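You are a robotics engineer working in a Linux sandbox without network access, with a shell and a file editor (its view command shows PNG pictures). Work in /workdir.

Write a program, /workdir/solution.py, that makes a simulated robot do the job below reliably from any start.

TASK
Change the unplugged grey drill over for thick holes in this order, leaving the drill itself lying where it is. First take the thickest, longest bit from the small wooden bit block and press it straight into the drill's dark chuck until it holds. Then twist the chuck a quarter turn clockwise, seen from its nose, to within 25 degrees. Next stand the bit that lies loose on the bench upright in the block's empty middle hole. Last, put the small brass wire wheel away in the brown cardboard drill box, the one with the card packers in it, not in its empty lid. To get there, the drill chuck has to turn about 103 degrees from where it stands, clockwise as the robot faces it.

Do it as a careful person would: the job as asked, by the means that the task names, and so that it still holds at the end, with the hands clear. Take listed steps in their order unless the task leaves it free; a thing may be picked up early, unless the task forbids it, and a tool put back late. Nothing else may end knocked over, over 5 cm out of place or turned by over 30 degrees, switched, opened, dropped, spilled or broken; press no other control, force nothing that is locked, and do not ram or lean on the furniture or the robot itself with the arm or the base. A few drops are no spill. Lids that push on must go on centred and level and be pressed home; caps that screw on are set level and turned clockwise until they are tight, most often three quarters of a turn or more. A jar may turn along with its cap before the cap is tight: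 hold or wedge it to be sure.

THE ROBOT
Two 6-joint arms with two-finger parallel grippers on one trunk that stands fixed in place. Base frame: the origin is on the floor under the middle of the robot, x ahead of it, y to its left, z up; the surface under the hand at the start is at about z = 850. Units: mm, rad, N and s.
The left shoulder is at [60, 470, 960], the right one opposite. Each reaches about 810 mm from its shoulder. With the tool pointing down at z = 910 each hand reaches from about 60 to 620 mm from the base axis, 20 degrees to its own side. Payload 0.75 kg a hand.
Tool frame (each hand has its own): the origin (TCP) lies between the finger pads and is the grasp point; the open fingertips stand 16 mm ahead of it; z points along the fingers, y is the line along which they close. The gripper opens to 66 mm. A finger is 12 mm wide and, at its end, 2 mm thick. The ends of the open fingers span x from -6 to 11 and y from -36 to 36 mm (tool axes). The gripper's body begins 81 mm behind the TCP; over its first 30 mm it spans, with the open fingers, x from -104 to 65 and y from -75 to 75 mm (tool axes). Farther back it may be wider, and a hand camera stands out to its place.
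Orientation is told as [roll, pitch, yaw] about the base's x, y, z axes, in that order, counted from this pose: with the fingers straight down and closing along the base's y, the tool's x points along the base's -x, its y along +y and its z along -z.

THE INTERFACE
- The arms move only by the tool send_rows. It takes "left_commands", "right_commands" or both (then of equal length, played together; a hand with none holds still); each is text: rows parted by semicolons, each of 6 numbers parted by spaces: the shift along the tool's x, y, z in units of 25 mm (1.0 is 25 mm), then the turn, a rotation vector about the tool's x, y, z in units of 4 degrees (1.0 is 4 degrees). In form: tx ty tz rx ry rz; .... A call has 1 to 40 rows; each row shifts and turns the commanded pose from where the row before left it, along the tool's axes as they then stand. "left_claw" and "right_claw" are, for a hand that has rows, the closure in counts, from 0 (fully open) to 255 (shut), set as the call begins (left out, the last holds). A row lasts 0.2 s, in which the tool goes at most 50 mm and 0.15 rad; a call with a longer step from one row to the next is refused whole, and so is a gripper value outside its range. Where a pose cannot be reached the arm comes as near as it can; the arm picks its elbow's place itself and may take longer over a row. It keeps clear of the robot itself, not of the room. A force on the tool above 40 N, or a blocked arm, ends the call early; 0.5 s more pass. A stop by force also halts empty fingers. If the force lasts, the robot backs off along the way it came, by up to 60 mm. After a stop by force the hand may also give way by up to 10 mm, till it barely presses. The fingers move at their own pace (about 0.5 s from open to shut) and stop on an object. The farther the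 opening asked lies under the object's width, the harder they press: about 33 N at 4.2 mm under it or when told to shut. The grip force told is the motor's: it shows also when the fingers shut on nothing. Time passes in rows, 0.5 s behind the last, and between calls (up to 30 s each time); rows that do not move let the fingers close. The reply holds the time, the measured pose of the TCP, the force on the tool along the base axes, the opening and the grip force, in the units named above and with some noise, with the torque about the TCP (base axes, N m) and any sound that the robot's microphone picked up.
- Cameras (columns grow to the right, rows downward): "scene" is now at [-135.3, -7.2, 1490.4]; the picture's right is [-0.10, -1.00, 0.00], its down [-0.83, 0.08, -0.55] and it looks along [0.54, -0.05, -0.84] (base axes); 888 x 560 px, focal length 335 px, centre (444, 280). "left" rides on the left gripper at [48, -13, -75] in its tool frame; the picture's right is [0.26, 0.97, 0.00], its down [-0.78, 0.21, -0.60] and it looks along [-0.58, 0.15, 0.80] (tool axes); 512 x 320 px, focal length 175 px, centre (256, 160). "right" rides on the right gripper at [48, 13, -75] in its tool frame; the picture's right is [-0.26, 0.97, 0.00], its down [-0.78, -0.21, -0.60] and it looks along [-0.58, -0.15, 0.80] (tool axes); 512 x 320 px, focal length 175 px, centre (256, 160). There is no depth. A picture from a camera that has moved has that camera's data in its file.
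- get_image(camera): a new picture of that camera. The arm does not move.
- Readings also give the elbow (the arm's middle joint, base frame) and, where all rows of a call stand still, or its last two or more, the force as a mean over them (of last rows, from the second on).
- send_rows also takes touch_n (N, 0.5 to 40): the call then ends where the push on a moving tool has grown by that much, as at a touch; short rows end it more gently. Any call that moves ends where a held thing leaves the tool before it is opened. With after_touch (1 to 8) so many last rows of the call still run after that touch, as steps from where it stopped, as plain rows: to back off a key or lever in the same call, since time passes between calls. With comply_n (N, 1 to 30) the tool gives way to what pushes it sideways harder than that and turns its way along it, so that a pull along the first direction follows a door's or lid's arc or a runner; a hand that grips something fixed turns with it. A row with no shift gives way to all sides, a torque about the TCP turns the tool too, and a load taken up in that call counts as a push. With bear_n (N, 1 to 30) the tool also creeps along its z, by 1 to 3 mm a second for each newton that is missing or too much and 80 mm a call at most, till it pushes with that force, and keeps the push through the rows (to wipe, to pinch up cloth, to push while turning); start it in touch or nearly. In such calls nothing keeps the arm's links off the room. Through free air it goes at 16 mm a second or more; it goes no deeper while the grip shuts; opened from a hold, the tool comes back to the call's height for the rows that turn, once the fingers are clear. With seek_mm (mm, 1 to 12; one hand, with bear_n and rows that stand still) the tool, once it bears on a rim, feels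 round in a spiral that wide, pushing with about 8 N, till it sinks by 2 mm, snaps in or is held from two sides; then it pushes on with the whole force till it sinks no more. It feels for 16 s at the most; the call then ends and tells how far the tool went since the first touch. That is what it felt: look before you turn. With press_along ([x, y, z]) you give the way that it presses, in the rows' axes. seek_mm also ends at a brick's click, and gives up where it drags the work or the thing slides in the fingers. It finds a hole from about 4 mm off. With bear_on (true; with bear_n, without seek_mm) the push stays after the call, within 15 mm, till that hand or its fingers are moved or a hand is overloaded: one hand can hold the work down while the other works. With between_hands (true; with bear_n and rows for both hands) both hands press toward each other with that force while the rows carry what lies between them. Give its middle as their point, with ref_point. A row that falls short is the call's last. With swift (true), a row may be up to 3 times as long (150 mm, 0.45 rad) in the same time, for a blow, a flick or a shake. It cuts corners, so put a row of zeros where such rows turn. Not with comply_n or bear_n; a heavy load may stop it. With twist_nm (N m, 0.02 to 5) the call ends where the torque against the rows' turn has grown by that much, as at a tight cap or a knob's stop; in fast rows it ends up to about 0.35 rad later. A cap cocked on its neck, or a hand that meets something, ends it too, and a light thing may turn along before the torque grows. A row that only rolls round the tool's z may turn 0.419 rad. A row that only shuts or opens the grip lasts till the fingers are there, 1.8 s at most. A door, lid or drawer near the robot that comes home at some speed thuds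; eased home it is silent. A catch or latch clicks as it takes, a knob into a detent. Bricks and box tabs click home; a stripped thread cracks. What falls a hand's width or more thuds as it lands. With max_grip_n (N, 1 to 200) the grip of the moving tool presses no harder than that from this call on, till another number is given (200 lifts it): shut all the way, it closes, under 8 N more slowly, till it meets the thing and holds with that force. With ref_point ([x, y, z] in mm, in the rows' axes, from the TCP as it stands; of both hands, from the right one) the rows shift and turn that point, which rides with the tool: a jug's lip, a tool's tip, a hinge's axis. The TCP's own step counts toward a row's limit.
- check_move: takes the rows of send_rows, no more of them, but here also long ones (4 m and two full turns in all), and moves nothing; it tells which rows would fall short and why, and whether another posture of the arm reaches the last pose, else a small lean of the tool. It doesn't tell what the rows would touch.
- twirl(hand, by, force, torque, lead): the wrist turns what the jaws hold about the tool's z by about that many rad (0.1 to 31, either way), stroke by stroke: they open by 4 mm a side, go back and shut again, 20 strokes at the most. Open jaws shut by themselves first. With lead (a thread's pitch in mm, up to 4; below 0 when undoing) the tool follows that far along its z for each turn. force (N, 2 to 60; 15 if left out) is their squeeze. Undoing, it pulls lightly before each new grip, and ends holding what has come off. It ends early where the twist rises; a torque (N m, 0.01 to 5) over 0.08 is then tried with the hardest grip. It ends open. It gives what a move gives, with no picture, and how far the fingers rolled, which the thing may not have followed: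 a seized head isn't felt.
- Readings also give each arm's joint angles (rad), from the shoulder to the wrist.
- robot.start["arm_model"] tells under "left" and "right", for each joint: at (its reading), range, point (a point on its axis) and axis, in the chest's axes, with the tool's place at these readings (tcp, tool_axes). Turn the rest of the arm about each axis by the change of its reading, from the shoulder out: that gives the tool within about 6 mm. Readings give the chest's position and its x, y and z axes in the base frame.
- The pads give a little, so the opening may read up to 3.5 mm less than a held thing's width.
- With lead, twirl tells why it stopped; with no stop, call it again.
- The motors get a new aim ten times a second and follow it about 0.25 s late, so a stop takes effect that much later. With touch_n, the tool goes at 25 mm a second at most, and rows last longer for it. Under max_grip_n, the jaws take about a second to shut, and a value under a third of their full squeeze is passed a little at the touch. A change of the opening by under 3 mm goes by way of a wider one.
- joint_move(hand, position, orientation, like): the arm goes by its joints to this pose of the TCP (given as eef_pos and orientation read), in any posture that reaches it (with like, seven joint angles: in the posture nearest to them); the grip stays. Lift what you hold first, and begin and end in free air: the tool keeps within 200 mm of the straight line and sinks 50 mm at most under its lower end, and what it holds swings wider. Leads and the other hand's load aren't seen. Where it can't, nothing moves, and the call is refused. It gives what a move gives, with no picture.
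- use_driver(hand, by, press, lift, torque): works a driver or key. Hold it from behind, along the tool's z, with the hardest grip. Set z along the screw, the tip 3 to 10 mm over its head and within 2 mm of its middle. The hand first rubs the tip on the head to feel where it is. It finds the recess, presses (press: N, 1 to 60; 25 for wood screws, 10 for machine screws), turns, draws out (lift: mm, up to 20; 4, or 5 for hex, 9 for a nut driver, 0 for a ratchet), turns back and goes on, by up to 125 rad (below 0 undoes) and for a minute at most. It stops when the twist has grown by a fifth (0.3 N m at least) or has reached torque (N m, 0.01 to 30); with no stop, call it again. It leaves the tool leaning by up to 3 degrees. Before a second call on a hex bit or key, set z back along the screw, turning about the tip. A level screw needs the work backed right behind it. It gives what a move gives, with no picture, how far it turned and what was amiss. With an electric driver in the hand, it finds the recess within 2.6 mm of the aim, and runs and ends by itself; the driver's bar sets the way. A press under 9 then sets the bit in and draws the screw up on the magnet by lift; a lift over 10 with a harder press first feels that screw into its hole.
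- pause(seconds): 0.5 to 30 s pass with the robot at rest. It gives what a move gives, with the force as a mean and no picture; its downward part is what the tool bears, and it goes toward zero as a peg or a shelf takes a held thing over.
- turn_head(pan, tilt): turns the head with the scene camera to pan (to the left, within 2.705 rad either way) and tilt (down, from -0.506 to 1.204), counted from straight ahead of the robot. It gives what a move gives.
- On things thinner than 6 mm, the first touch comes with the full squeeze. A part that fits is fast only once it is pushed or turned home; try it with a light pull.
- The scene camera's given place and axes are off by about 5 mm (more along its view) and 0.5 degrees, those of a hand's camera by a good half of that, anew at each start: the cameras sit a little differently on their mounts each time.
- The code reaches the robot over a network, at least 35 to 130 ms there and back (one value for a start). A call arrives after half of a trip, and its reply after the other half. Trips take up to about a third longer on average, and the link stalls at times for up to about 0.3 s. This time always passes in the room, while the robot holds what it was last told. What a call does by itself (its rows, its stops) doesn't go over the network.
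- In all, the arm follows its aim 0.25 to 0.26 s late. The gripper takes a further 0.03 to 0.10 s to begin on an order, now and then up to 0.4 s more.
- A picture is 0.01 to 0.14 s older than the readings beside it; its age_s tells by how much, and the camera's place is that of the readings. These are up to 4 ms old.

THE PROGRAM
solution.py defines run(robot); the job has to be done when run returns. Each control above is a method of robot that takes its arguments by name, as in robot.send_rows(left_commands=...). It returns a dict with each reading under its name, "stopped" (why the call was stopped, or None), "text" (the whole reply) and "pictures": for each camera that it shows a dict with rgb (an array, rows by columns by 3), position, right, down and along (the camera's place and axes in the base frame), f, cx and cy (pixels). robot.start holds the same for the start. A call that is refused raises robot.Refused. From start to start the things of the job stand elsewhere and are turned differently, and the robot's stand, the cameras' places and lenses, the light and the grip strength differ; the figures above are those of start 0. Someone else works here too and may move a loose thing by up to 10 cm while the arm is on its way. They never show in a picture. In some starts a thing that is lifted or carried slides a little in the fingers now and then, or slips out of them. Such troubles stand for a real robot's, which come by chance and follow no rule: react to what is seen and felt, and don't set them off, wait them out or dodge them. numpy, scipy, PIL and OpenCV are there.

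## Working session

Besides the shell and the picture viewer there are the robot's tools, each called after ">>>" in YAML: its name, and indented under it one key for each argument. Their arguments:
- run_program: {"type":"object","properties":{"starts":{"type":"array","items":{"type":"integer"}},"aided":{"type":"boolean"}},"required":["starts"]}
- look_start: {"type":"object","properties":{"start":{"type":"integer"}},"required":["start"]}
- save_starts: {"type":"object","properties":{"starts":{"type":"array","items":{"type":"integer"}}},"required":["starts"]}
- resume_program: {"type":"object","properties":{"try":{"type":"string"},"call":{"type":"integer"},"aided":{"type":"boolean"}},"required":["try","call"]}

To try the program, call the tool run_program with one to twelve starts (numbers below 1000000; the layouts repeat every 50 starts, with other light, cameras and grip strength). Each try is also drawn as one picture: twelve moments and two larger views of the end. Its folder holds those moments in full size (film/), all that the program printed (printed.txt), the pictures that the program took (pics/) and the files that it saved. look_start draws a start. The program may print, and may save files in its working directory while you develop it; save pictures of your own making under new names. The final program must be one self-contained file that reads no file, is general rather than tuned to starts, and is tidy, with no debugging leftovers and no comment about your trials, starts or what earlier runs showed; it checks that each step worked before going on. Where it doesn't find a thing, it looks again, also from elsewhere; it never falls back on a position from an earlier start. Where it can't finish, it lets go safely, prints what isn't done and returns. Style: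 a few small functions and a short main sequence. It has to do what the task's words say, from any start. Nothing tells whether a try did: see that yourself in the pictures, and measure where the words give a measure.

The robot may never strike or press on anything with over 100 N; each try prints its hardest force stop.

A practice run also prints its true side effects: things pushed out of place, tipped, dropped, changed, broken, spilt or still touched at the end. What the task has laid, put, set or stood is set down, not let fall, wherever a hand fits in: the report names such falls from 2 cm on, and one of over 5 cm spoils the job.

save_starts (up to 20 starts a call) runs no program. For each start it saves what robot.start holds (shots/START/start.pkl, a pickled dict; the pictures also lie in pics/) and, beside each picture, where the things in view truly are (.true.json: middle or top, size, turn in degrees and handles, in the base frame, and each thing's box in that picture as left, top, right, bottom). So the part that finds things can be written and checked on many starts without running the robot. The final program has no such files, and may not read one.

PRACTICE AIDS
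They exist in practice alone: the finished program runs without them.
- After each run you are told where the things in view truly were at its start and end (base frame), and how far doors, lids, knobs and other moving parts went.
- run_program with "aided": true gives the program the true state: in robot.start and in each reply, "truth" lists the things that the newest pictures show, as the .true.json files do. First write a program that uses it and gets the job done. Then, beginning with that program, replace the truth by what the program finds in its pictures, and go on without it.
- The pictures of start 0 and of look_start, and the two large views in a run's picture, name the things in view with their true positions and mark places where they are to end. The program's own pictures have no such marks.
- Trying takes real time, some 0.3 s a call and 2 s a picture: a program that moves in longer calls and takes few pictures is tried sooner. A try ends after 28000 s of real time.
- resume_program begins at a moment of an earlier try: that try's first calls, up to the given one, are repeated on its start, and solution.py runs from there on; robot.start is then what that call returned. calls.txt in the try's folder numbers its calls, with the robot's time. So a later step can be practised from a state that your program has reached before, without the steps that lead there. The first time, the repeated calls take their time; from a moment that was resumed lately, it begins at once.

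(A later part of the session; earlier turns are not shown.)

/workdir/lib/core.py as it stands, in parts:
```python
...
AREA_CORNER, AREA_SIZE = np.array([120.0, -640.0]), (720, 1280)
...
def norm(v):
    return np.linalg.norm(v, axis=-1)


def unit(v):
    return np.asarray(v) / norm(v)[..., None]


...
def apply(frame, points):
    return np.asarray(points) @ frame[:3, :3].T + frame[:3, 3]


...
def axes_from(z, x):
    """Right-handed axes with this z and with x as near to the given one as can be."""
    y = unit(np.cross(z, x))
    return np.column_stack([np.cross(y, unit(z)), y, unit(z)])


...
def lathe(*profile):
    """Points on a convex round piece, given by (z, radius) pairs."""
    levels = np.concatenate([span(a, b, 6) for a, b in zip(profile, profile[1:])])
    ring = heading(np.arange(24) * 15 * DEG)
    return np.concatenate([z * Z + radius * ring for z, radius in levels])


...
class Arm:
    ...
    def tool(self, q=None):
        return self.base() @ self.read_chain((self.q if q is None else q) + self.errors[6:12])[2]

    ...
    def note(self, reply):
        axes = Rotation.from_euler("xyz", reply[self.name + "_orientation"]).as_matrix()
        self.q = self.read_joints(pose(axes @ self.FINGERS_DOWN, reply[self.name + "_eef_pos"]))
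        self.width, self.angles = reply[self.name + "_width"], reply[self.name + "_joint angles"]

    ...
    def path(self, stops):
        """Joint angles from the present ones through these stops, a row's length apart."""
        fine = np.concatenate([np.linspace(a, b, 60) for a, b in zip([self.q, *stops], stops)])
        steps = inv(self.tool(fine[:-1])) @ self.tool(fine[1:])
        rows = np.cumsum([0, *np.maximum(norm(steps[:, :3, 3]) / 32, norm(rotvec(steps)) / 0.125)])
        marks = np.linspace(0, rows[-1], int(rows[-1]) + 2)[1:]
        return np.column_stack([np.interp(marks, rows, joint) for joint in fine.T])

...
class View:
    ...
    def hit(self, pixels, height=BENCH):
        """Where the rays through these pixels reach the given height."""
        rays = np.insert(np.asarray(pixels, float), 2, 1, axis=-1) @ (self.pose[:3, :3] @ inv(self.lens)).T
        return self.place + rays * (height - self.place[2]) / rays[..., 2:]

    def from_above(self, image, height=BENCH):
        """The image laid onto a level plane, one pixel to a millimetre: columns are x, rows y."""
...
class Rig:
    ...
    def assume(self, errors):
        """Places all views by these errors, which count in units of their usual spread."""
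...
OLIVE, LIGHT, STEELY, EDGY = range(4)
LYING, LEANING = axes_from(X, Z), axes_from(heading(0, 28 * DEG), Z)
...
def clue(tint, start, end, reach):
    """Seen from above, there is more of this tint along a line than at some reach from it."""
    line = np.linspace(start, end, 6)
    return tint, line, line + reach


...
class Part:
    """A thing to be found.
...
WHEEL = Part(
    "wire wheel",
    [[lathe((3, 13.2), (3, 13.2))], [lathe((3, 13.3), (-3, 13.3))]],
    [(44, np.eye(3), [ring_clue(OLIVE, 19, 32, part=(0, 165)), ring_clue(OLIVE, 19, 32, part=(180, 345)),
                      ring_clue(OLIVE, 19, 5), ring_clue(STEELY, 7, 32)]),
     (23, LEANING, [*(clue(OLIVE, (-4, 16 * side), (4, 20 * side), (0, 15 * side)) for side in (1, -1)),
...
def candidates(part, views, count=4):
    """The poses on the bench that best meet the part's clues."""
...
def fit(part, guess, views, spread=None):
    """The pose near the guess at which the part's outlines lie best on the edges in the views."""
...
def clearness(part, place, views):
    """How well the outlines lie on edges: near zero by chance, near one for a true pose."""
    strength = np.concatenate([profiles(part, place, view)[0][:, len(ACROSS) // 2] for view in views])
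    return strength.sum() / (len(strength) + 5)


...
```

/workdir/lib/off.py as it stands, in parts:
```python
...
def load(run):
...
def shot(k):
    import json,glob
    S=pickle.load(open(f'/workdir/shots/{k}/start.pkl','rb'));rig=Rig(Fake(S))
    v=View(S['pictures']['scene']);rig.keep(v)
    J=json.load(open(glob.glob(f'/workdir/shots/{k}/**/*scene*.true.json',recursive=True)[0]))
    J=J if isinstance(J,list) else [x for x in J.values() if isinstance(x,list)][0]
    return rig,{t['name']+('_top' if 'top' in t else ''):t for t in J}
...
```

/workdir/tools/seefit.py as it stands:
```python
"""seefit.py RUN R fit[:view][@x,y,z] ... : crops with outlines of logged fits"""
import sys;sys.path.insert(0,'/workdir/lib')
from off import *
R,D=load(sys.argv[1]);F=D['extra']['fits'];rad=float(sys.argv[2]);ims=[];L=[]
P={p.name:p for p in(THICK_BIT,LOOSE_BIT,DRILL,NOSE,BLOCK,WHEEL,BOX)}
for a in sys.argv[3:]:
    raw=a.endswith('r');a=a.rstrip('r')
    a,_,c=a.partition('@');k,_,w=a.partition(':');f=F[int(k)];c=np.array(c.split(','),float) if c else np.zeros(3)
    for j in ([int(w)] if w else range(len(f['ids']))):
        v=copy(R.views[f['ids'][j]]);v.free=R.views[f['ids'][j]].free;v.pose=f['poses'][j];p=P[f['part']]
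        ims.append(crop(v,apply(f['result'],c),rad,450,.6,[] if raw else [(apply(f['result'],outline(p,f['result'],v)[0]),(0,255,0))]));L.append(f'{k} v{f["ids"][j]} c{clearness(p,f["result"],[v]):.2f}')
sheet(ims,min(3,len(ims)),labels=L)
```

```bash
cd /workdir; cat > tools/o.sh <<'E'
#!/bin/bash
# o.sh RUN [from to] : compact trace
sed -e 's/np.float64//g' -e 's/^\[ *\([0-9]*\) *\([0-9]*\) cpu *[0-9]* v[0-9]*\]/\1/' -e 's/  */ /g' -e 's/\[ /[/g' -e 's/ \]/]/g' -e 's/\( 99\)\{4,\}/ ../' -e 's/0\.\([0-9]\)/.\1/g' /workdir/runs/$1/out.txt | awk -v a=${2:-0} -v b=${3:-9999} '{if($1+0>0)n=$1+0; if(n>=a&&n<=b)print}' | cut -c1-150
E
sed -i 's/ -e .s\/0\\\.\\(\[0-9\]\\)\/\.\\1\/g.//' tools/o.sh; chmod +x tools/o.sh; tools/o.sh 021_start16 52 | grep -v -E "twist_chuck right|grip right 32"
```

```text
59 fit#19 bit block [460.3 -95.5 880.2] d [-1.1 -0.4 -0.8] c 0.58 [0.62 0.52 0.58] err [-1.6 -0.4 0.2]
59 fit#20 thick bit [418.5 -96.7 857.9] d [-0.1 -0. 0.1] c 0.37 [0.26 0.38 0.42] err [-1.3 0. -0.1]
59 fit#21 thick bit [502.5 -94. 858.3] d [0.2 -0. -0.] c 0.13 [0.15 0.24 0.] err [85.2 2.8 0.2]
59 choose take right clear [21 21 45 40 43 99 68 99] q [0.54 0.71 1.23 0.85 1.23 -1.82] []
63 fit#22 thick bit [418.6 -96.6 857.5] d [-0.1 0.1 0.4] c 0.33 [0.26 0.41 0.42 0.25] err [-1.2 0.2 -0.5]
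69 settle right 5 [-0. 0.3 0.6] 
70 grip right 6.7
74 fit#23 drill [343.6 29.7 875.9] d [1.9 -1.2 0.5] c 0.62 [0.62] err [-1.8 1.5 1.5]
75 choose chuck_thick_bit right clear [6 7 28 31 47 22 99 85 2] q [1.42 1.1 0.77 -0.89 1.38 -1.26] [(0.08726646259971647)]
85 fit#24 thick bit [49. 0. 40.9] d [1.4 0. 4.2] c 0.47 [0.43 0.41 0.49] err [-1.4 -0.4 0.1]
85 fit#25 thick bit [48.8 0.1 40.9] d [-0.1 0.1 -0.1] c 0.45 [0.43 0.39 0.46] err [-1.6 -0.5 -0.1]
85 fit#26 drill [343.7 29. 875.2] d [-0.7 0.6 0.3] c 0.53 [0.62 0.39 0.53 0.45] err [-1.6 0.9 0.8]
92 settle right 6 [-0.1 0. 0.8] drill [461 -96 865] -178.0 0
98 fit#27 thick bit [49.9 0.9 42.] d [-0.1 0.7 1.5] c 0.55 [0.55] err [-0.5 -0.8 0.]
98 fit#28 chuck [343.7 28.8 875.2] d [-0. 0.2 0.] c 0.51 [0.5 0.49] err [-1.6 0.7 0.8]
98 fit#29 thick bit [48.9 0.7 40.9] d [0.1 0.6 0.1] c 0.58 [0.62 0.51] err [-1.9 -0.6 0.3]
105 settle right 7 [-0.1 -0.3 0.3] drill [461 -96 865] -178.0 0
106 press right [0. -0. 0.] at [343.6 28.9 872.9] gap [1.1 -0.4 2.4] F [1.5, 30.5, -5.7] thick [295 46 868] -105.0 95
108 fit#30 drill [343.4 29.3 875.1] d [-0. -0.4 -0.5] c 0.53 [0.53] err [-1.9 1.2 0.7]
109 press right [2. -1. 0.] at [346.3 26.1 873.6] gap [-1. 2.2 1.8] F [-0.7, 11.5, -6.1] thick [298 44 868] -105.0 97
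111 fit#31 drill [345.3 25.4 875.5] d [0.2 3.2 3.1] c 0.41 [0.41] err [-2. -1.8 0.1]
112 press right [2. -1. 0.] at [352.7 23.9 875.] gap [-1.2 2.5 0.8] F [-0.7, 16.9, -5.3] thick [305 42 870] -105.0 98
114 fit#32 drill [345.5 25.3 875.5] d [-0. -0. 0.2] c 0.38 [0.38] err [-2.8 -0.8 -0.9]
115 press right [2. -1. 0.] at [354.4 24.4 874.9] gap [0.9 0.7 1.3] F [0.4, 30.6, -5.9] thick [306 42 870] -105.0 97
117 fit#33 drill [345.9 26.6 875.5] d [-0. -1.3 -0.] c 0.44 [0.44] err [-2.5 -0.5 0.1]
118 press right [2. -1. 0.] at [355.6 24.2 875.3] gap [1.3 0.3 1.1] F [-2.5, 15.4, -5.7] thick [307 42 870] -105.0 97
120 fit#34 drill [346.3 26.5 875.5] d [-0. -0.1 0.4] c 0.41 [0.41] err [-2. -1.6 -0.9]
 [call 121 heard: snap]
121 press right [3. -1. 0.] at [360.1 24.1 876.6] gap [-2.1 0.2 -0.1] F [2.2, 17.0, -6.3] thick [312 41 871] -104.0 95
123 fit#35 drill [348.6 28.9 875.5] d [-0.1 -3. 1.5] c 0.49 [0.49] err [-2.7 -1.1 0.1]
124 press right [0. -0. 0.] at [360.5 23.9 876.7] gap [-0.1 -0.5 -0.1] F [2.9, 10.8, -0.8] thick [312 41 871] -101.0 95
125 press right [-3. 1. -0.] at [360.1 23.8 876.] gap [0.2 -0.3 0.7] F [8.0, 18.6, -1.4] thick [311 40 871] -100.0 95
126 press right [-3. 1. -0.] at [360. 23.9 875.8] gap [0. -0.3 0.8] F [8.2, 22.7, -1.4] thick [311 40 871] -100.0 95
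131 let go right drill [378 32 877] 16.8 twisted 0.0
137 fit#36 drill [350.4 36.8 874.7] d [-0.8 -8. -0.8] c 0.72 [0.71 0.67] err [-0.7 0.7 0.3]
137 fit#37 thick bit [364.3 34.5 875.8] d [-0.1 0. 1.2] c 0.49 [0.36 0.59] err [1.3 -0.7 1.3]
137 DONE chuck_thick_bit thick [311 44 870] -97.0 96 drill [378 32 877] 16.8 medium [316 -180 853] -90.0 90 drill [461 -96 865] -178.0 0 wire [256 264
144 settle right 4 [0. 0.3 1.2] 
146 settle right 0 [0.5 -0.6 -0.5] 
149 let go right drill [379 33 877] -8.7 twisted 24.7
151 fit#38 drill [351.1 35. 875.1] d [0.3 1.7 1.] c 0.76 [0.76] err [-1. 0.4 0.7]
158 settle right 4 [0. 0.1 1.1] 
160 settle right 0 [-0.4 -0.4 0.3] 
163 let go right drill [379 34 877] -37.4 twisted 49.5
165 fit#39 drill [350.6 35.8 875.4] d [0.4 -0.8 -0.5] c 0.80 [0.8] err [-0.4 -0.6 1.]
169 settle right 1 [1. -0.5 0.1] 
171 settle right 0 [0.1 0.7 1.3] 
174 let go right drill [379 37 876] -69.7 twisted 74.1
176 fit#40 drill [351. 36.1 875.5] d [0.1 -0.3 0.4] c 0.84 [0.84] err [-1. -0.9 2.1]
180 settle right 1 [0. -0.3 0.4] 
182 settle right 0 [-0.3 0.2 -0.1] 
185 let go right drill [379 37 876] -94.5 twisted 98.8
187 fit#41 drill [351.1 36.2 875.5] d [0. -0.1 0.1] c 0.84 [0.84] err [-1. -0.8 2.1]
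193 fit#42 drill [350.9 37.5 874.5] d [-1. -1.3 -0.3] c 0.64 [0.42 0.76] err [-1.1 0.4 1.1]
193 fit#43 thick bit [363.9 37.1 875.3] d [-0.3 0.3 0.] c 0.46 [0.54 0.34] err [-0.8 0.6 0.9]
193 DONE twist_chuck thick [312 37 869] 82.0 96 drill [379 37 876] -94.5 medium [316 -180 853] -90.0 90 drill [461 -96 865] -178.0 0 wire [256 264 874
199 fit#44 loose bit [360.4 -180. 852.8] d [-0.4 0.4 0.4] c 0.53 [0.54 0.5] err [-2.6 0.5 -0.2]
199 choose take right clear [0 0 37 37 78 52 99 99] q [1.05 0.32 1.82 -0.48 0.86 -1.91] []
203 fit#45 loose bit [360.4 -179.8 852.6] d [-0.2 -0.2 0.] c 0.58 [0.55 0.51 0.62] err [-2.6 0.6 -0.6]
212 settle right 8 [0.1 -0.4 -1.4] 
213 grip right 4.8
 [call 214 send_rows stopped: stopped in row 10 (right hand): the held thing left the tool; the commanded pose is now the measured one]
Trying to stand the loose bit in the block's middle hole: the right arm was stopped (stopped in row 10 (right hand): the held thing left the tool; the
218 let go left drill [379 37 876] -94.5 twisted 98.8
222 let go right drill [379 37 876] -94.5 twisted 98.8
225 fit#46 loose bit [361.4 -179.3 853.] d [-0. -0.7 -2.6] c 0.60 [0.6] err [-2.6 -0.4 -0.]
225 fit#47 loose bit [269.8 -179.5 853.] d [-0. 0.5 0.2] c 0.60 [0.6] err [-0.2 -0.5 -0.]
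225 fit#48 loose bit [664.8 55.4 853.] d [0. 1.7 0.7] c 0.36 [0.36] err [391.2 252.3 0.]
225 fit#49 loose bit [580.1 -439.6 853.] d [0. -0.5 -2.1] c 0.46 [0.46] err [306.4 -242.3 0.]
231 fit#50 loose bit [361.8 -178.5 853.] d [0. -0.7 0.5] c 0.53 [0.52 0.52] err [-2.2 0.1 -0.]
231 choose take right clear [-1 -1 25 25 53 28 98 88] q [1.25 0.3 1.99 -1.04 0.82 -1.31] []
235 fit#51 loose bit [361.7 -178.7 853.] d [0. 0.2 -0.1] c 0.52 [0.51 0.53 0.48] err [-2.3 0.1 -0.1]
244 settle right 8 [0.2 -0.8 -1.1] 
245 grip right 5.0
246 choose stand_loose_bit right clear [44 47 56 72 55 60 99 99 47] q [1.36 0.36 1.97 -1.43 0.57 -0.55] []
257 fit#52 loose bit [42.7 -0.6 50.2] d [-1.5 -0.6 -0.] c 0.65 [0.61 0.58 0.64] err [-2.3 -0.3 -1.1]
257 fit#53 loose bit [42.6 -0.6 50.2] d [-0.1 -0. -0.1] c 0.64 [0.61 0.58 0.63] err [-2.3 -0.2 -1.]
264 fit#54 bit block [458.7 -96. 880.4] d [1.6 0.5 0.2] c 0.70 [0.71 0.69] err [-2.2 0.1 0.4]
264 choose stand_loose_bit right clear [30 29 72 41 73 99 50 98 2] q [0.49 0.46 1.64 1.01 0.73 -1.65] []
267 settle right 1 [0.1 -0.1 0.] drill [461 -96 865] -178.0 0
269 fit#55 loose bit [42.7 -0.4 50.5] d [-0.1 0.2 0.2] c 0.44 [0.44] err [-2.1 -0.2 1.4]
269 fit#56 bit block [459.4 -95.6 880.4] d [-0.7 -0.4 -0.] c 0.62 [0.62] err [-1.6 0.5 0.4]
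274 settle right 5 [-0. -0.1 0.6] drill [461 -96 865] -178.0 0
276 settle right 2 [-0.1 0. -2.1] drill [461 -95 865] -178.0 0
278 settle right 2 [-1. -1. -2.3] drill [461 -95 865] -178.0 0
280 settle right 2 [-0.9 -0.3 -1.7] drill [461 -95 865] -178.0 0
282 settle right 2 [-2. -0.6 -2.4] drill [461 -95 865] -178.0 0
289 settle right 7 [0.2 -0.1 1.4] drill [461 -95 865] -178.0 0
291 fit#57 loose bit [41.6 -0.6 49.4] d [0. -0. -1.2] c 0.32 [0.32] err [-2.5 -1.2 2.1]
291 fit#58 bit block [459.7 -95.4 880.3] d [-0.3 -0.1 -0.1] c 0.58 [0.58] err [-1.3 -0.3 0.3]
292 settle right 1 [0.2 0.4 -0.] drill [461 -95 865] -178.0 0
294 settle right 2 [-0.7 0.6 -0.9] drill [461 -95 865] -178.0 0
296 settle right 2 [-0.5 -0.1 -1.4] drill [461 -95 865] -178.0 0
298 settle right 2 [-0.9 0. -1.2] drill [461 -95 865] -178.0 0
300 settle right 2 [-1.8 -0.1 -1.6] drill [461 -95 865] -178.0 0
305 settle right 3 [-5. -3.6 -18.5] drill [462 -93 865] -178.0 0
308 let go right drill [379 37 876] -94.5 twisted 98.8
314 fit#59 bit block [459.6 -93. 880.3] d [0. -2.5 0.] c 0.70 [0.76 0.61] err [-2.4 0.1 0.3]
314 fit#60 loose bit [459.7 -92.9 859.2] d [-0.1 -0.1 -0.9] c 0.01 [0.01 0.01] err [3.6 35.9 32.1]
Trying to stand the loose bit in the block's middle hole: the loose bit does not stand in the block
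318 let go left drill [379 37 876] -94.5 twisted 98.8
322 let go right drill [379 37 876] -94.5 twisted 98.8
325 fit#61 loose bit [664.9 55.2 853.] d [-0. 1.4 0.6] c 0.39 [0.39] err [250.2 203.4 -21.]
325 fit#62 loose bit [580.1 -439.7 853.] d [-0. -0.6 -2.] c 0.45 [0.45] err [165.4 -291.4 -21.]
325 fit#63 loose bit [670.3 -403.7 853.] d [0. -0.2 0.4] c 0.42 [0.42] err [168.2 -290.1 -21.]
325 fit#64 loose bit [671.5 -509.2 853.1] d [0.1 -1.9 0.] c 0.36 [0.36] err [241.5 -341.4 -20.9]
 [call 329 send_rows stopped: stopped in row 29 (right hand): the force on the tool passed its limit at 40 N (the readings are from after the stop); t
 [call 329 heard: click]
Trying to stand the loose bit in the block's middle hole: the right arm was stopped (stopped in row 29 (right hand): the force on the tool passed its 
333 let go left drill [379 37 876] -94.5 twisted 98.8
 [call 337 send_rows stopped: stopped in row 7 (right hand): the force on the tool passed its limit at 40 N (the readings are from after the stop); th
While backing off: the right arm was stopped (stopped in row 7 (right hand): the force on the tool passed its limit at 40 N (the readings are from aft
 [call 338 send_rows stopped: stopped in row 3 (right hand): the force on the tool passed its limit at 40 N (the readings are from after the stop); th
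Trying to stand the loose bit in the block's middle hole: the right arm was stopped (stopped in row 3 (right hand): the force on the tool passed its l
342 let go left drill [379 37 876] -94.5 twisted 98.8
 [call 346 send_rows stopped: stopped in row 6 (right hand): the force on the tool passed its limit at 40 N (the readings are from after the stop); th
While backing off: the right arm was stopped (stopped in row 6 (right hand): the force on the tool passed its limit at 40 N (the readings are from aft
352 fit#65 loose bit [577.8 -434.3 853.2] d [0.2 5.9 -0.] c 0.19 [0.38 -0.04] err [161.6 -282.9 -20.7]
355 fit#66 loose bit [574.5 -435.7 853.] d [0. 1.2 1.] c 0.27 [0.4 -0.06] err [153.5 -276.8 -21.]
355 fit#67 loose bit [650.4 -375.7 853.1] d [0.1 1.1 4.9] c 0.28 [0.4 -0.03] err [155.9 -275.3 -20.8]
355 fit#68 loose bit [628.5 -517.5 853.] d [-0. -0.8 2.] c 0.33 [0.17 0.5] err [213.9 -369.4 -21.]
355 fit#69 loose bit [718.1 -479.4 853.] d [0. 1.9 5.8] c 0.35 [0.17 0.49] err [216.9 -367.9 -21.]
361 fit#70 loose bit [717.4 -477.2 853.1] d [0. -2.3 0.2] c 0.20 [0.2 0.19] err [217.2 -367.9 -20.9]
Trying to stand the loose bit in the block's middle hole: the ends of the loose bit cannot be told apart
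365 let go left drill [379 37 876] -94.5 twisted 98.8
369 let go right drill [379 37 876] -94.5 twisted 98.8
Not done: stand the loose bit in the block's middle hole; put the wire wheel in the drill box
371 END real 948 s
```

```bash
cd /workdir; tools/o.sh 021_start4 60 | grep -v -E "twist_chuck right|grip right 32|DONE|fit#[0-9]* drill|let go" | sed -e 's/thick \[.*//' -e 's/ d \[[^]]*\]//'; python3 tools/seefit.py 021_start16 22 56 56r 55 58 58r 57
```

```text
63 fit#15 thick bit [557.1 -130.9 857.8] c 0.37 [0.26 0.3 0.52 0.35] err [1.3 -4.3 -0.2]
65 settle right 1 [-0.1 0.1 0.1] 
66 grip right 6.6
71 choose chuck_thick_bit right clear [21 25 41 52 51 30 99 99 4] q [1.13 0.66 1.5 -0.9 0.63 -1.15] [(0.3490658503988659)]
82 fit#17 thick bit [45.2 0.1 38.2] c 0.64 [0.72 0.58 0.51] err [0.1 -4.1 0.5]
82 fit#18 thick bit [45.3 0.1 38.2] c 0.64 [0.72 0.58 0.5] err [0.1 -4.1 0.5]
86 settle right 3 [-0.4 -0.2 1.] drill [518 -147 865] 27.0 0
87 choose inspect left clear [18 31 42 35 39 99 99 99] q [-0.78 0.77 1.11 -0.65 0.89 0.93] []
92 fit#20 thick bit [46.3 0.1 38.9] c 0.65 [0.65] err [1.4 -4.5 -0.]
92 fit#21 chuck [411.2 -24.5 883.6] c 0.48 [0.35 0.62] err [1.2 -4.6 0.5]
92 fit#22 thick bit [45.5 0. 38.9] c 0.62 [0.54 0.65] err [0.7 -4.1 -0.5]
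101 settle right 9 [-0.3 -0.1 0.4] drill [518 -147 865] 27.0 0
102 press right [0. -0. -0.] at [411.2 -24. 883.] gap [1.3 -0.5 0.6] F [-7.2, -8.5, 3.5] 
105 press right [2. -0. -0.] at [413.5 -25. 882.6] gap [-0.3 0.5 1.] F [1.7, 4.1, -7.2] 
108 press right [2. -0. -0.] at [416.4 -25.5 883.] gap [-0.4 1. 0.5] F [-8.9, -13.3, 3.5] 
111 press right [2. -0. -0.] at [420.2 -25.9 882.6] gap [-1.1 1.3 0.8] F [-8.6, -13.5, 3.2] 
114 press right [3. -0. -0.] at [424.1 -26.5 882.9] gap [-1.3 1.9 0.5] F [-8.4, -12.6, 3.2] 
 [call 115 heard: snap]
117 press right [0. -0. -0.] at [423.7 -24.8 882.3] gap [-0.1 0.1 1.] F [-2.9, -1.9, -1.8] 
118 press right [-3. 0. 0.] at [423.6 -24.8 882.3] gap [0.1 0.1 1.1] F [6.8, 5.3, -5.6] 
119 press right [-3. 0. 0.] at [423.6 -24.8 882.4] gap [0. 0.1 1.] F [7.1, 5.5, -7.3] 
 [refused joint_move: it found no way there; nothing moved]
131 fit#29 thick bit [423.6 -24.7 884.2] c 0.48 [0.47 0.48] err [0.6 -4.4 0.3]
132 travel right clear [48 .. 38 17 13]
138 settle right 3 [-0.1 -0. 1.1] 
140 settle right 0 [0. 0.2 0.1] 
146 travel right clear [10 29 .. 35 16 13]
148 settle right 0 [1. 0.3 0.3] 
150 settle right 0 [0.2 0.2 -0.3] 
156 travel right clear [6 39 .. 38 18 14]
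162 settle right 4 [0.3 1.6 1.5] 
164 settle right 0 [-0.1 0.3 -0.9] 
169 travel right clear [12 40 85]
175 fit#34 thick bit [424.4 -25. 884.] c 0.46 [0.54 0.36] err [1.4 -4. -0.8]
181 fit#35 loose bit [414.4 -233.3 853.4] c 0.73 [0.68 0.73] err [1.4 -3.9 0.5]
181 choose take right clear [0 0 26 26 53 23 98 89] q [0.95 0.21 2.1 -0.97 0.67 -1.41] []
185 fit#36 loose bit [414.3 -233.4 853.2] c 0.70 [0.69 0.72 0.61] err [1.3 -4. 0.5]
194 settle right 8 [-0.8 -0.1 -0.7] 
195 grip right 4.9
196 choose stand_loose_bit right clear [44 47 57 72 55 60 99 99 32] q [1.17 0.38 1.93 -1.33 0.49 -0.59] []
203 choose inspect left clear [16 40 37 42 99 99 42 99] q [-0.96 0.76 1.08 -0.22 0.77 -0.97] []
206 fit#37 loose bit [42.2 0.4 48.8] c 0.69 [0.69 0.56 0.7] err [0.2 -4.3 -0.3]
206 fit#38 loose bit [42.3 0.4 48.7] c 0.69 [0.68 0.6 0.68] err [0.2 -4.3 -0.2]
213 fit#39 bit block [518.4 -151.1 880.4] c 0.62 [0.65 0.58] err [0.4 -4.1 0.4]
213 choose stand_loose_bit right clear [14 1 40 9 36 99 22 99 2] q [0.96 0.86 0.97 -0.85 1.41 1.74] []
213 travel right clear [49 .. 26 6]
215 settle right 0 [1.2 -0.3 -0.5] drill [518 -147 865] 27.0 0
217 fit#40 loose bit [42.8 0.3 49.] c 0.63 [0.63] err [0.8 -4.1 -0.2]
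217 fit#41 bit block [518.1 -150.8 880.3] c 0.65 [0.65] err [0.1 -3.8 0.3]
222 settle right 5 [0.3 0.1 0.3] drill [518 -147 865] 27.0 0
224 settle right 2 [-1.1 0.9 -0.9] drill [518 -147 865] 27.0 0
225 settle right 1 [-0.5 0.5 -0.5] drill [518 -147 865] 27.0 0
227 settle right 2 [0.7 1.5 -0.3] drill [517 -146 865] 27.0 0
229 settle right 2 [0.9 0.9 2.5] drill [516 -146 865] 27.0 0
233 settle right 2 [0.6 0.7 -0.3] drill [516 -146 865] 27.0 0
242 fit#42 bit block [516.3 -150.3 880.2] c 0.69 [0.74 0.62] err [0.3 -4.3 0.2]
242 fit#43 loose bit [516.5 -150.6 858.9] c 0.42 [0.42 0.38] err [1. -4.1 0.9]
248 fit#44 wire wheel [396.5 88.4 893.8] c 0.58 [0.73 0.39] err [1.8 -5. -0.2]
248 choose take left clear [31 30 63 63 99 99 82 99] q [-0.75 0.5 1.47 -0.4 0.78 0.95] []
252 fit#45 wire wheel [396.6 88.3 893.8] c 0.62 [0.73 0.37 0.67] err [1.8 -5.1 -0.2]
258 settle left 5 [-0.1 0.1 0.2] 
259 grip left 48.3
263 choose box_wheel left clear [34 34 35 30 34 99 18 99 2] q [-0.46 0.82 0.92 0.33 0.96 -0.54] []
266 settle left 1 [-0.4 -0.2 -0.4] drill [516 -146 865] 27.0 0
275 fit#47 wire wheel [662.2 256.7 899.6] c 0.07 [0.11 0.04] err [-6.2 -10.6 12.6]
281 fit#48 wire wheel [655. 256.7 893.2] c 0.08 [-0.02 0.2] err [-13.4 -4.3 5.2]
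284 fit#49 wire wheel [723. -225.1 871.9] c 0.26 [0. 0.26] err [37.4 -487.5 -5.5]
284 fit#50 wire wheel [469.7 -342.4 872.8] c 0.09 [0. 0.09] err [-195.2 -586. -4.6]
284 fit#51 wire wheel [680.9 -436.5 873.2] c 0.20 [0. 0.2] err [-2.7 -689.2 -4.2]
284 fit#52 wire wheel [457.3 -156.7 871.5] c -0.01 [0. -0.01] err [-226.8 -410.6 -5.9]
Trying to put the wire wheel in the drill box: no pose is both within reach and clear
Trying to put the wire wheel in the drill box: no pose is both within reach and clear
Trying to put the wire wheel in the drill box: no pose is both within reach and clear
Trying to put the wire wheel in the drill box: no pose is both within reach and clear
Trying to put the wire wheel in the drill box: no pose is both within reach and clear
Not done: put the wire wheel in the drill box
326 END real 858 s
```

View /workdir/view/a.png

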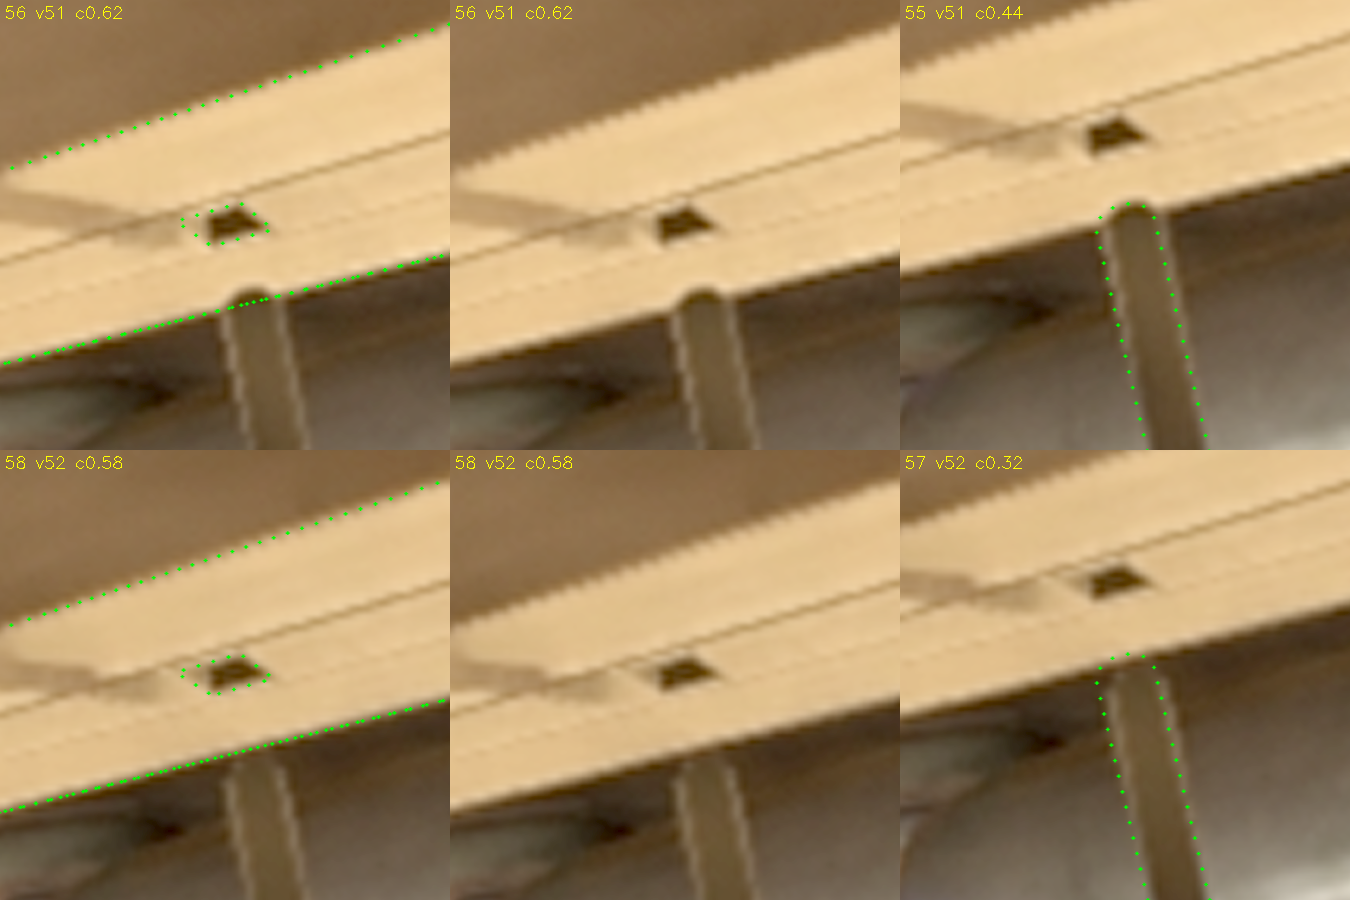

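```bash
cd /workdir; cat > tools/hole.py <<'E'
import sys;sys.path.insert(0,'/workdir/lib')
from off import *
np.set_printoptions(precision=1)
R,D=load(sys.argv[1]);F=D['extra']['fits'];a=R.right;S={s[0]:s for s in D['states']}
for c in range(int(sys.argv[2]),int(sys.argv[3])):
    n,k,r=D['log'][c]
    if n=='get_image':continue
    R.assume(S[c][3]);a.note(r)
    B=[f for f in F if f['call']<=c and f['part']=='bit block'][-1]['result'];H=[f for f in F if f['call']<=c and f['by']=='gauge'][-1]['result']
    p=inv(B)@a.tool()@H;u=unit(-p[:3,2]*[1,1,0]);low=p[:3,3]+3*axes_from(p[:3,2],u)[:,0]
    T={t['name']:t for t in r.get('truth',[])};t=T.get('medium drill bit',{})
    print(c+1,n[:4],'u,v,z',np.array([low@u,low@np.cross(Z,u),low[2]]),'lean %.0f'%np.degrees(np.arccos(-p[2,2])),r['right_force'],r['right_width'],t.get('centre'),t.get('tilt'),t.get('foot_top_z',[0])[0],apply(a.tool()@H,-47*Z))
E
python3 tools/hole.py 021_start16 272 306 | awk 'NR%2==0'| sed 's/  */ /g'; python3 tools/hole.py 021_start4 220 233| sed 's/  */ /g'
```

```text
274 join u,v,z [ 1. -0. 1.4] lean 20 [2.5, 1.7, 5.6] 5.0 [451.0, -105.0, 926.0] 20 881.0 [ 449.5 -106.4 926.8]
276 join u,v,z [ 1. 0.1 -0.4] lean 20 [-11.1, -6.5, 7.0] 5.0 [451.0, -105.0, 924.0] 20 879.0 [ 449.6 -106.4 925.1]
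278 join u,v,z [ 1.6 0. -0.8] lean 20 [9.9, 7.7, 1.0] 5.0 [451.0, -105.0, 924.0] 21 879.0 [ 449.2 -107. 924.7]
280 join u,v,z [ 4.1 0.4 -1.8] lean 20 [10.7, 6.2, 0.4] 5.0 [450.0, -107.0, 923.0] 24 879.0 [ 447.6 -109.2 923.5]
282 join u,v,z [ 5.2 1. -2.6] lean 21 [9.4, 5.9, 2.5] 5.0 [449.0, -108.0, 922.0] 25 879.0 [ 447.1 -110.5 922.6]
284 join u,v,z [ 4.2 -0.8 2.4] lean 20 [4.1, 0.1, -8.5] 5.0 [449.0, -106.0, 928.0] 25 884.0 [ 447.2 -108.3 927.9]
286 join u,v,z [ 3.9 -0.7 3.2] lean 20 [-1.2, 0.1, -8.7] 5.0 [449.0, -106.0, 929.0] 25 885.0 [ 447.2 -108.2 928.7]
288 join u,v,z [ 3.2 -0.4 4.1] lean 20 [1.2, 0.7, -8.5] 5.0 [450.0, -106.0, 929.0] 25 886.0 [ 447.9 -108. 929.6]
290 paus u,v,z [ 2.9 -0.3 5.2] lean 20 [1.7, 1.7, -7.6] 5.0 [450.0, -106.0, 930.0] 25 886.0 [ 448.1 -107.9 930.6]
293 join u,v,z [ 3.7 0.6 -1.6] lean 20 [-3.2, -4.6, 4.9] 5.0 [450.0, -106.0, 924.0] 25 880.0 [ 448.5 -108.3 923.8]
295 join u,v,z [ 2.6 0.7 -1.4] lean 20 [-4.0, -4.6, 5.3] 5.0 [451.0, -105.0, 924.0] 25 880.0 [ 449.1 -107.7 924. ]
297 join u,v,z [ 3.2 0.5 -1.8] lean 20 [12.8, 8.5, -4.7] 5.0 [450.0, -106.0, 923.0] 26 880.0 [ 448.3 -108.1 923.5]
299 join u,v,z [ 5.6 0.7 -3. ] lean 20 [9.7, 6.9, -1.0] 5.0 [449.0, -107.0, 923.0] 28 880.0 [ 446.9 -110. 922.3]
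301 send u,v,z [ 5.1 2. -0.8] lean 1 [-12.0, -8.8, 8.0] 5.0 [461.0, -96.0, 926.0] 12 880.0 [459.5 -99.3 926.5]
303 join u,v,z [ 1.2 1.7 -0.6] lean 2 [-1.8, -0.8, 15.9] 5.0 [462.0, -94.0, 927.0] 10 880.0 [461. -96.6 926.7]
305 join u,v,z [ 1.2 1.5 -0.7] lean 2 [1.1, 0.2, 16.2] 5.0 [462.0, -94.0, 927.0] 10 880.0 [461. -96.5 926.7]
221 join u,v,z [ 1.4 -0.2 1.5] lean 20 [-5.5, -4.5, -8.2] 4.9 [531.0, -151.0, 927.0] 20 881.0 [ 532.1 -155.2 927. ]
222 join u,v,z [ 0.8 -0.1 1.7] lean 20 [8.6, 8.0, -2.5] 4.9 [530.0, -150.0, 927.0] 20 882.0 [ 531.6 -155. 927.2]
223 join u,v,z [ 1.8 0.2 -1.7] lean 20 [13.2, 11.4, 8.7] 4.9 [531.0, -150.0, 924.0] 21 879.0 [ 532.4 -154.9 923.8]
224 join u,v,z [ 2.3 -0.5 -1.6] lean 20 [-0.5, -2.7, 5.6] 4.9 [531.0, -151.0, 924.0] 21 879.0 [ 532.7 -155.7 924. ]
225 join u,v,z [ 3.6 -0.3 -2.4] lean 20 [-16.5, -15.2, 0.4] 4.9 [532.0, -151.0, 923.0] 23 879.0 [ 533.9 -156.1 923.1]
226 join u,v,z [ 6. 0.9 -3.1] lean 19 [0.1, 0.7, 5.7] 4.9 [534.0, -151.0, 923.0] 24 878.0 [ 536.3 -155.8 922.6]
227 join u,v,z [ 4.8 -1.6 -3.2] lean 20 [6.4, 4.6, -1.0] 4.9 [533.0, -153.0, 923.0] 24 879.0 [ 534.7 -157.7 922.3]
228 join u,v,z [ 7.3 -0.9 -7.5] lean 20 [-21.6, -21.7, -5.5] 4.9 [535.0, -153.0, 918.0] 26 875.0 [ 537.4 -157.6 918. ]
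229 join u,v,z [ 6.4 -1.2 -7.5] lean 20 [-1.6, -2.7, -8.3] 4.9 [535.0, -153.0, 918.0] 26 875.0 [ 536.5 -157.6 918. ]
230 send u,v,z [ 1.8 -4.3 -11.4] lean 0 [17.4, 20.4, -2.0] 4.8 [520.0, -148.0, 916.0] 7 869.0 [ 522.1 -152.9 915.9]
231 send u,v,z [ -2.5 -1.4 -15.2] lean 0 [2.8, 3.6, 9.2] 4.8 [521.0, -147.0, 912.0] 8 865.0 [ 523.3 -152.2 912.1]
232 join u,v,z [ -1.8 -3. -16.2] lean 1 [1.0, -0.3, 7.5] 4.8 [521.0, -147.0, 911.0] 8 864.0 [ 523.1 -152. 911.1]
233 join u,v,z [ 0.5 -2.9 -18.7] lean 1 [-3.9, -2.6, 6.5] 4.5 [520.0, -147.0, 909.0] 6 862.0 [ 521.3 -152. 908.6]
```

```bash
cd /workdir; python3 tools/seefit.py 021_start4 60 47 48; cp view/a.png view/b.png; cat > /tmp/a.py <<'E'
import sys;sys.path.insert(0,'/workdir/lib')
from off import *
ims=[]
for r in ('021_start16','021_start4','020_start0','020_start2'):
    R,D=load(r);im=np.ascontiguousarray(R.reference.from_above(R.reference.rgb)[...,::-1])
    g=np.concatenate([v.hit(v.matches[0]) for v in R.views[:15] if v.matches])
    for p in g: cv2.circle(im,tuple(np.int32(p[:2]-AREA_CORNER)),3,(0,255,0),-1)
    for p in D['extra']['cord']: cv2.circle(im,tuple(np.int32(p[:2]-AREA_CORNER)),2,(255,0,int(p[2]-850)),-1)
    ims.append(cv2.resize(im.transpose(1,0,2)[::-1,::-1],None,fx=.6,fy=.6,interpolation=cv2.INTER_AREA))
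    if r=='021_start16':
        for t in D['truth'].values():
            if 'foot_top_z' in t and t['foot_top_z'][1]>900:print(t['name'],t['centre'],t['size'],t.get('yaw'),t['foot_top_z'][1])
b=cv2.imread('/workdir/view/b.png');ims+=[cv2.resize(b[:450,:900],(768,384)),cv2.resize(np.hstack([b[:450,900:],b[450:,:450]]),(768,384))]
cv2.imwrite('/workdir/view/a.png',np.vstack([np.hstack(ims[i:i+2]) for i in(0,2,4)]))
P=[(T['drill bit block']['centre'][:2]+T['wire wheel']['centre'][:2]-np.tile(np.array(T['medium drill bit']['centre'][:2])-[316,-280],2)) for T in (shot(k)[1] for k in range(50)) if all(n in T for n in('drill bit block','wire wheel','medium drill bit'))]
print(len(P),np.min(P,0),np.max(P,0))
E
python3 /tmp/a.py
```

```text
thin drill bit [503.0, -92.0, 899.0] [4.0, 4.0, 82.0] -154.0 940.0
electric drill [485.0, 72.0, 887.0] [180.0, 138.0, 67.0] 0.0 931.0
cardboard box lid [598.0, 565.0, 926.0] [258.0, 219.0, 80.0] -85.0 1002.0
cardboard drill box [619.0, 310.0, 887.0] [250.0, 210.0, 74.0] -85.0 924.0
gate battery [495.0, -640.0, 897.0] [151.0, 65.0, 94.0] -87.0 944.0
50 [ 321. -434.  249.  -20.] [ 487. -176.  451.  244.]
```

View /workdir/view/a.png

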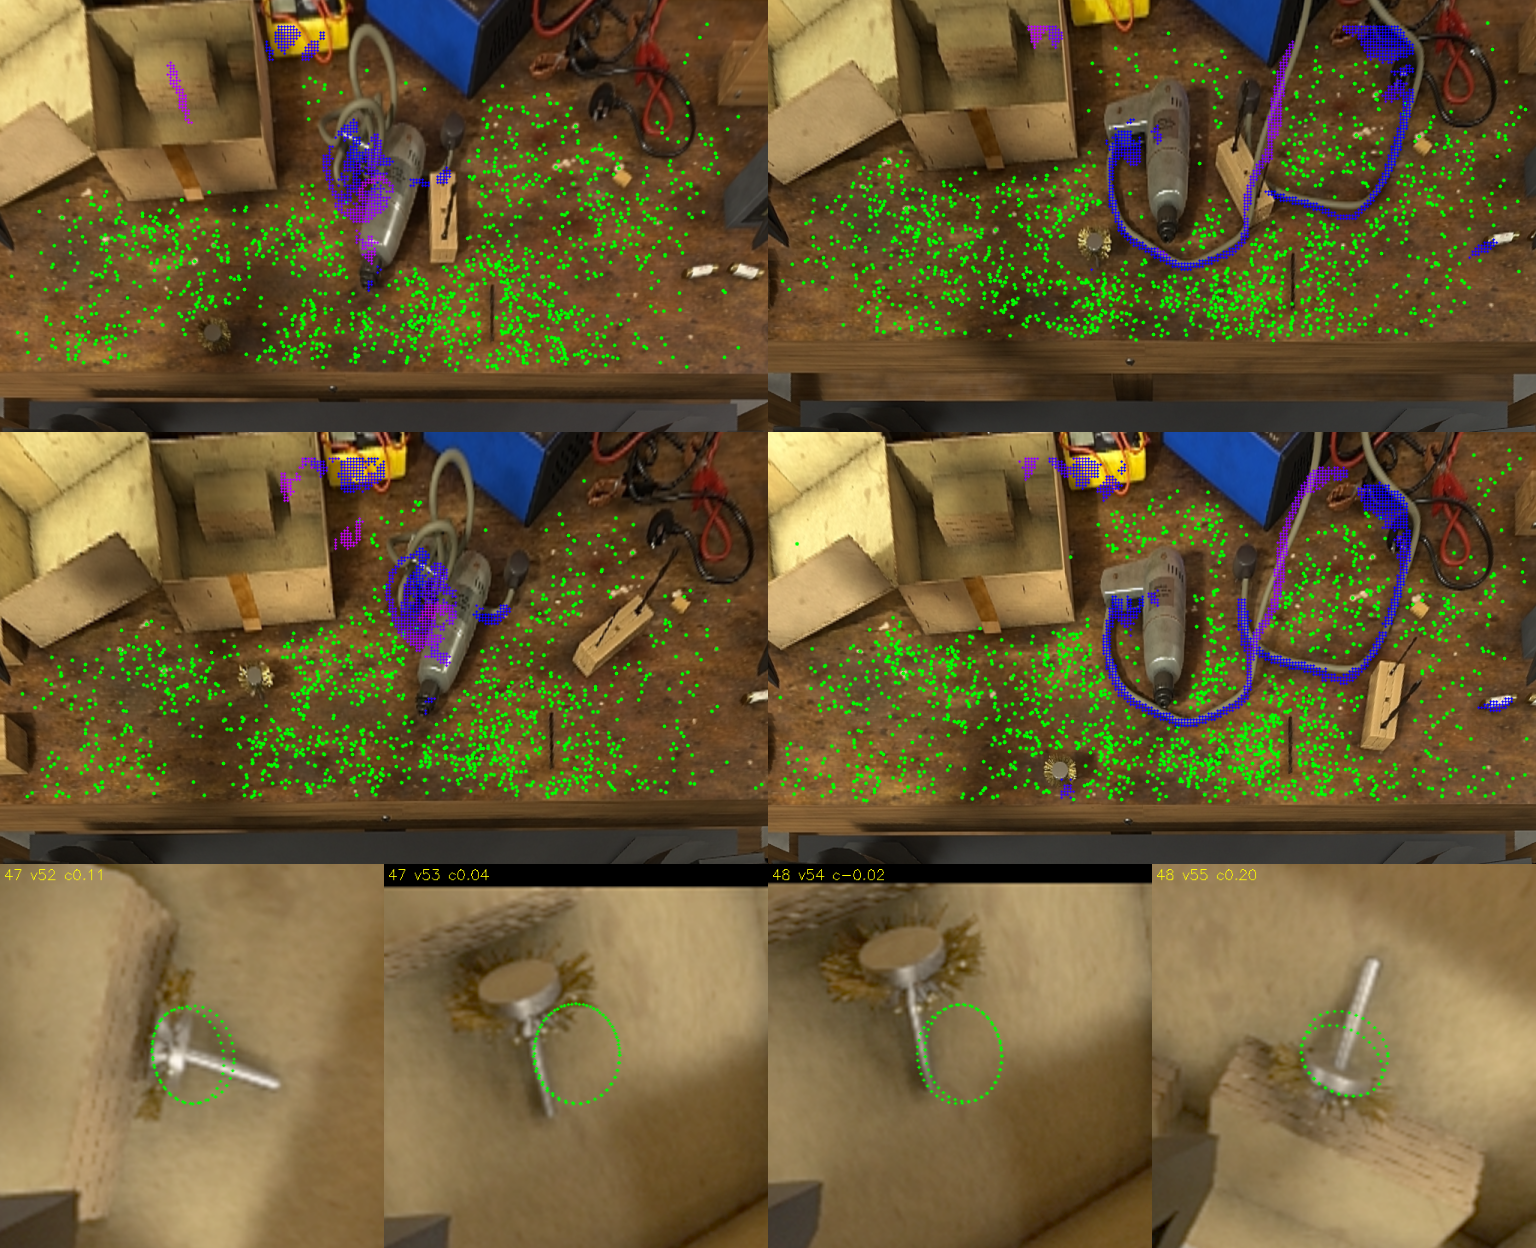

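```bash
cd /workdir; cat > /tmp/a.py <<'E'
import sys;sys.path.insert(0,'/workdir/lib')
from off import *
import core
np.set_printoptions(precision=1)
sets=[]
for run,ks in(('020_start0',(76,78,80)),('020_start2',(47,49)),('021_start4',(45,47,48))):
    R,D=load(run);F=D['extra']['fits']
    for k in ks: sets.append((run,k,F[k]['truth']['wire wheel'],[R.views[i] for i in F[k]['ids']][:2]))
lean=[*(clue(OLIVE, (-4, 17 * side), (4, 21 * side), (0, 12 * side)) for side in (1, -1)),
      *(clue(STEELY, (-20, 0), (-36, 0), (0, 12 * side)) for side in (1, -1)),
      *(clue(STEELY, (0, 2*side), (0, 9*side), (0, 28 * side)) for side in (1, -1))]
lean2=[*(clue(EDGY, (-4, 15 * side), (4, 21 * side), (0, 18 * side)) for side in (1, -1)),*(clue(OLIVE, (-2, 17 * side), (2, 21 * side), (0, -15 * side)) for side in (1, -1)),*lean[2:]]
for name,rests in(('old',WHEEL.rests),('new',[WHEEL.rests[0],(23,LEANING,lean2)])):
  W=Part('w',[[lathe((3, 13.2), (3, 13.2))], [lathe((3, 13.3), (-4, 13.3)),lathe((-4,3),(-44,3))]],rests,(3,3,2,.08,.02,0))
  for run,k,T,V in sets:
    C=candidates(W,V,3);Fi=[fit(W,p,V) for s,p in C]
    print(name,run[-6:],k,T['tilt'],*['| %.2f %.2f %.0f'%(s,clearness(W,p,V),norm(apply(p,-20*Z)-T['centre'])) for (s,_),p in zip(C,Fi)])
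E
python3 /tmp/a.py
```

```text
old start0 76 0 | 0.92 0.64 3 | 0.92 0.64 3 | 0.81 0.13 578
old start0 78 0 | 0.91 0.61 3 | 0.91 0.61 3 | 0.59 -0.01 156
old start0 80 60 | 0.67 0.09 149 | 0.62 0.15 525 | 0.62 0.20 567
old start2 47 0 | 0.91 0.69 2 | 0.91 0.70 2 | 0.88 0.29 676
old start2 49 60 | 0.49 -0.08 87 | 0.44 0.03 144 | 0.44 -0.10 227
old start4 45 0 | 0.91 0.50 5 | 0.91 0.51 5 | 0.79 0.21 207
old start4 47 60 | 0.73 0.13 540 | 0.71 0.28 552 | 0.65 0.09 219
old start4 48 60 | 0.74 0.27 570 | 0.73 0.15 545 | 0.64 -0.12 249
new start0 76 0 | 0.92 0.64 3 | 0.92 0.64 3 | 0.84 0.24 334
new start0 78 0 | 0.91 0.61 3 | 0.91 0.61 3 | 0.80 0.31 331
new start0 80 60 | 0.70 0.08 189 | 0.68 0.14 154 | 0.56 0.06 96
new start2 47 0 | 0.91 0.69 2 | 0.91 0.70 2 | 0.62 0.27 630
new start2 49 60 | 0.56 0.11 372 | 0.56 0.51 2 | 0.40 0.01 352
new start4 45 0 | 0.91 0.50 5 | 0.91 0.51 5 | 0.64 0.06 635
new start4 47 60 | 0.62 0.12 457 | 0.61 0.27 9 | 0.57 0.11 219
new start4 48 60 | 0.61 0.09 219 | 0.57 0.05 128 | 0.53 0.01 414
```

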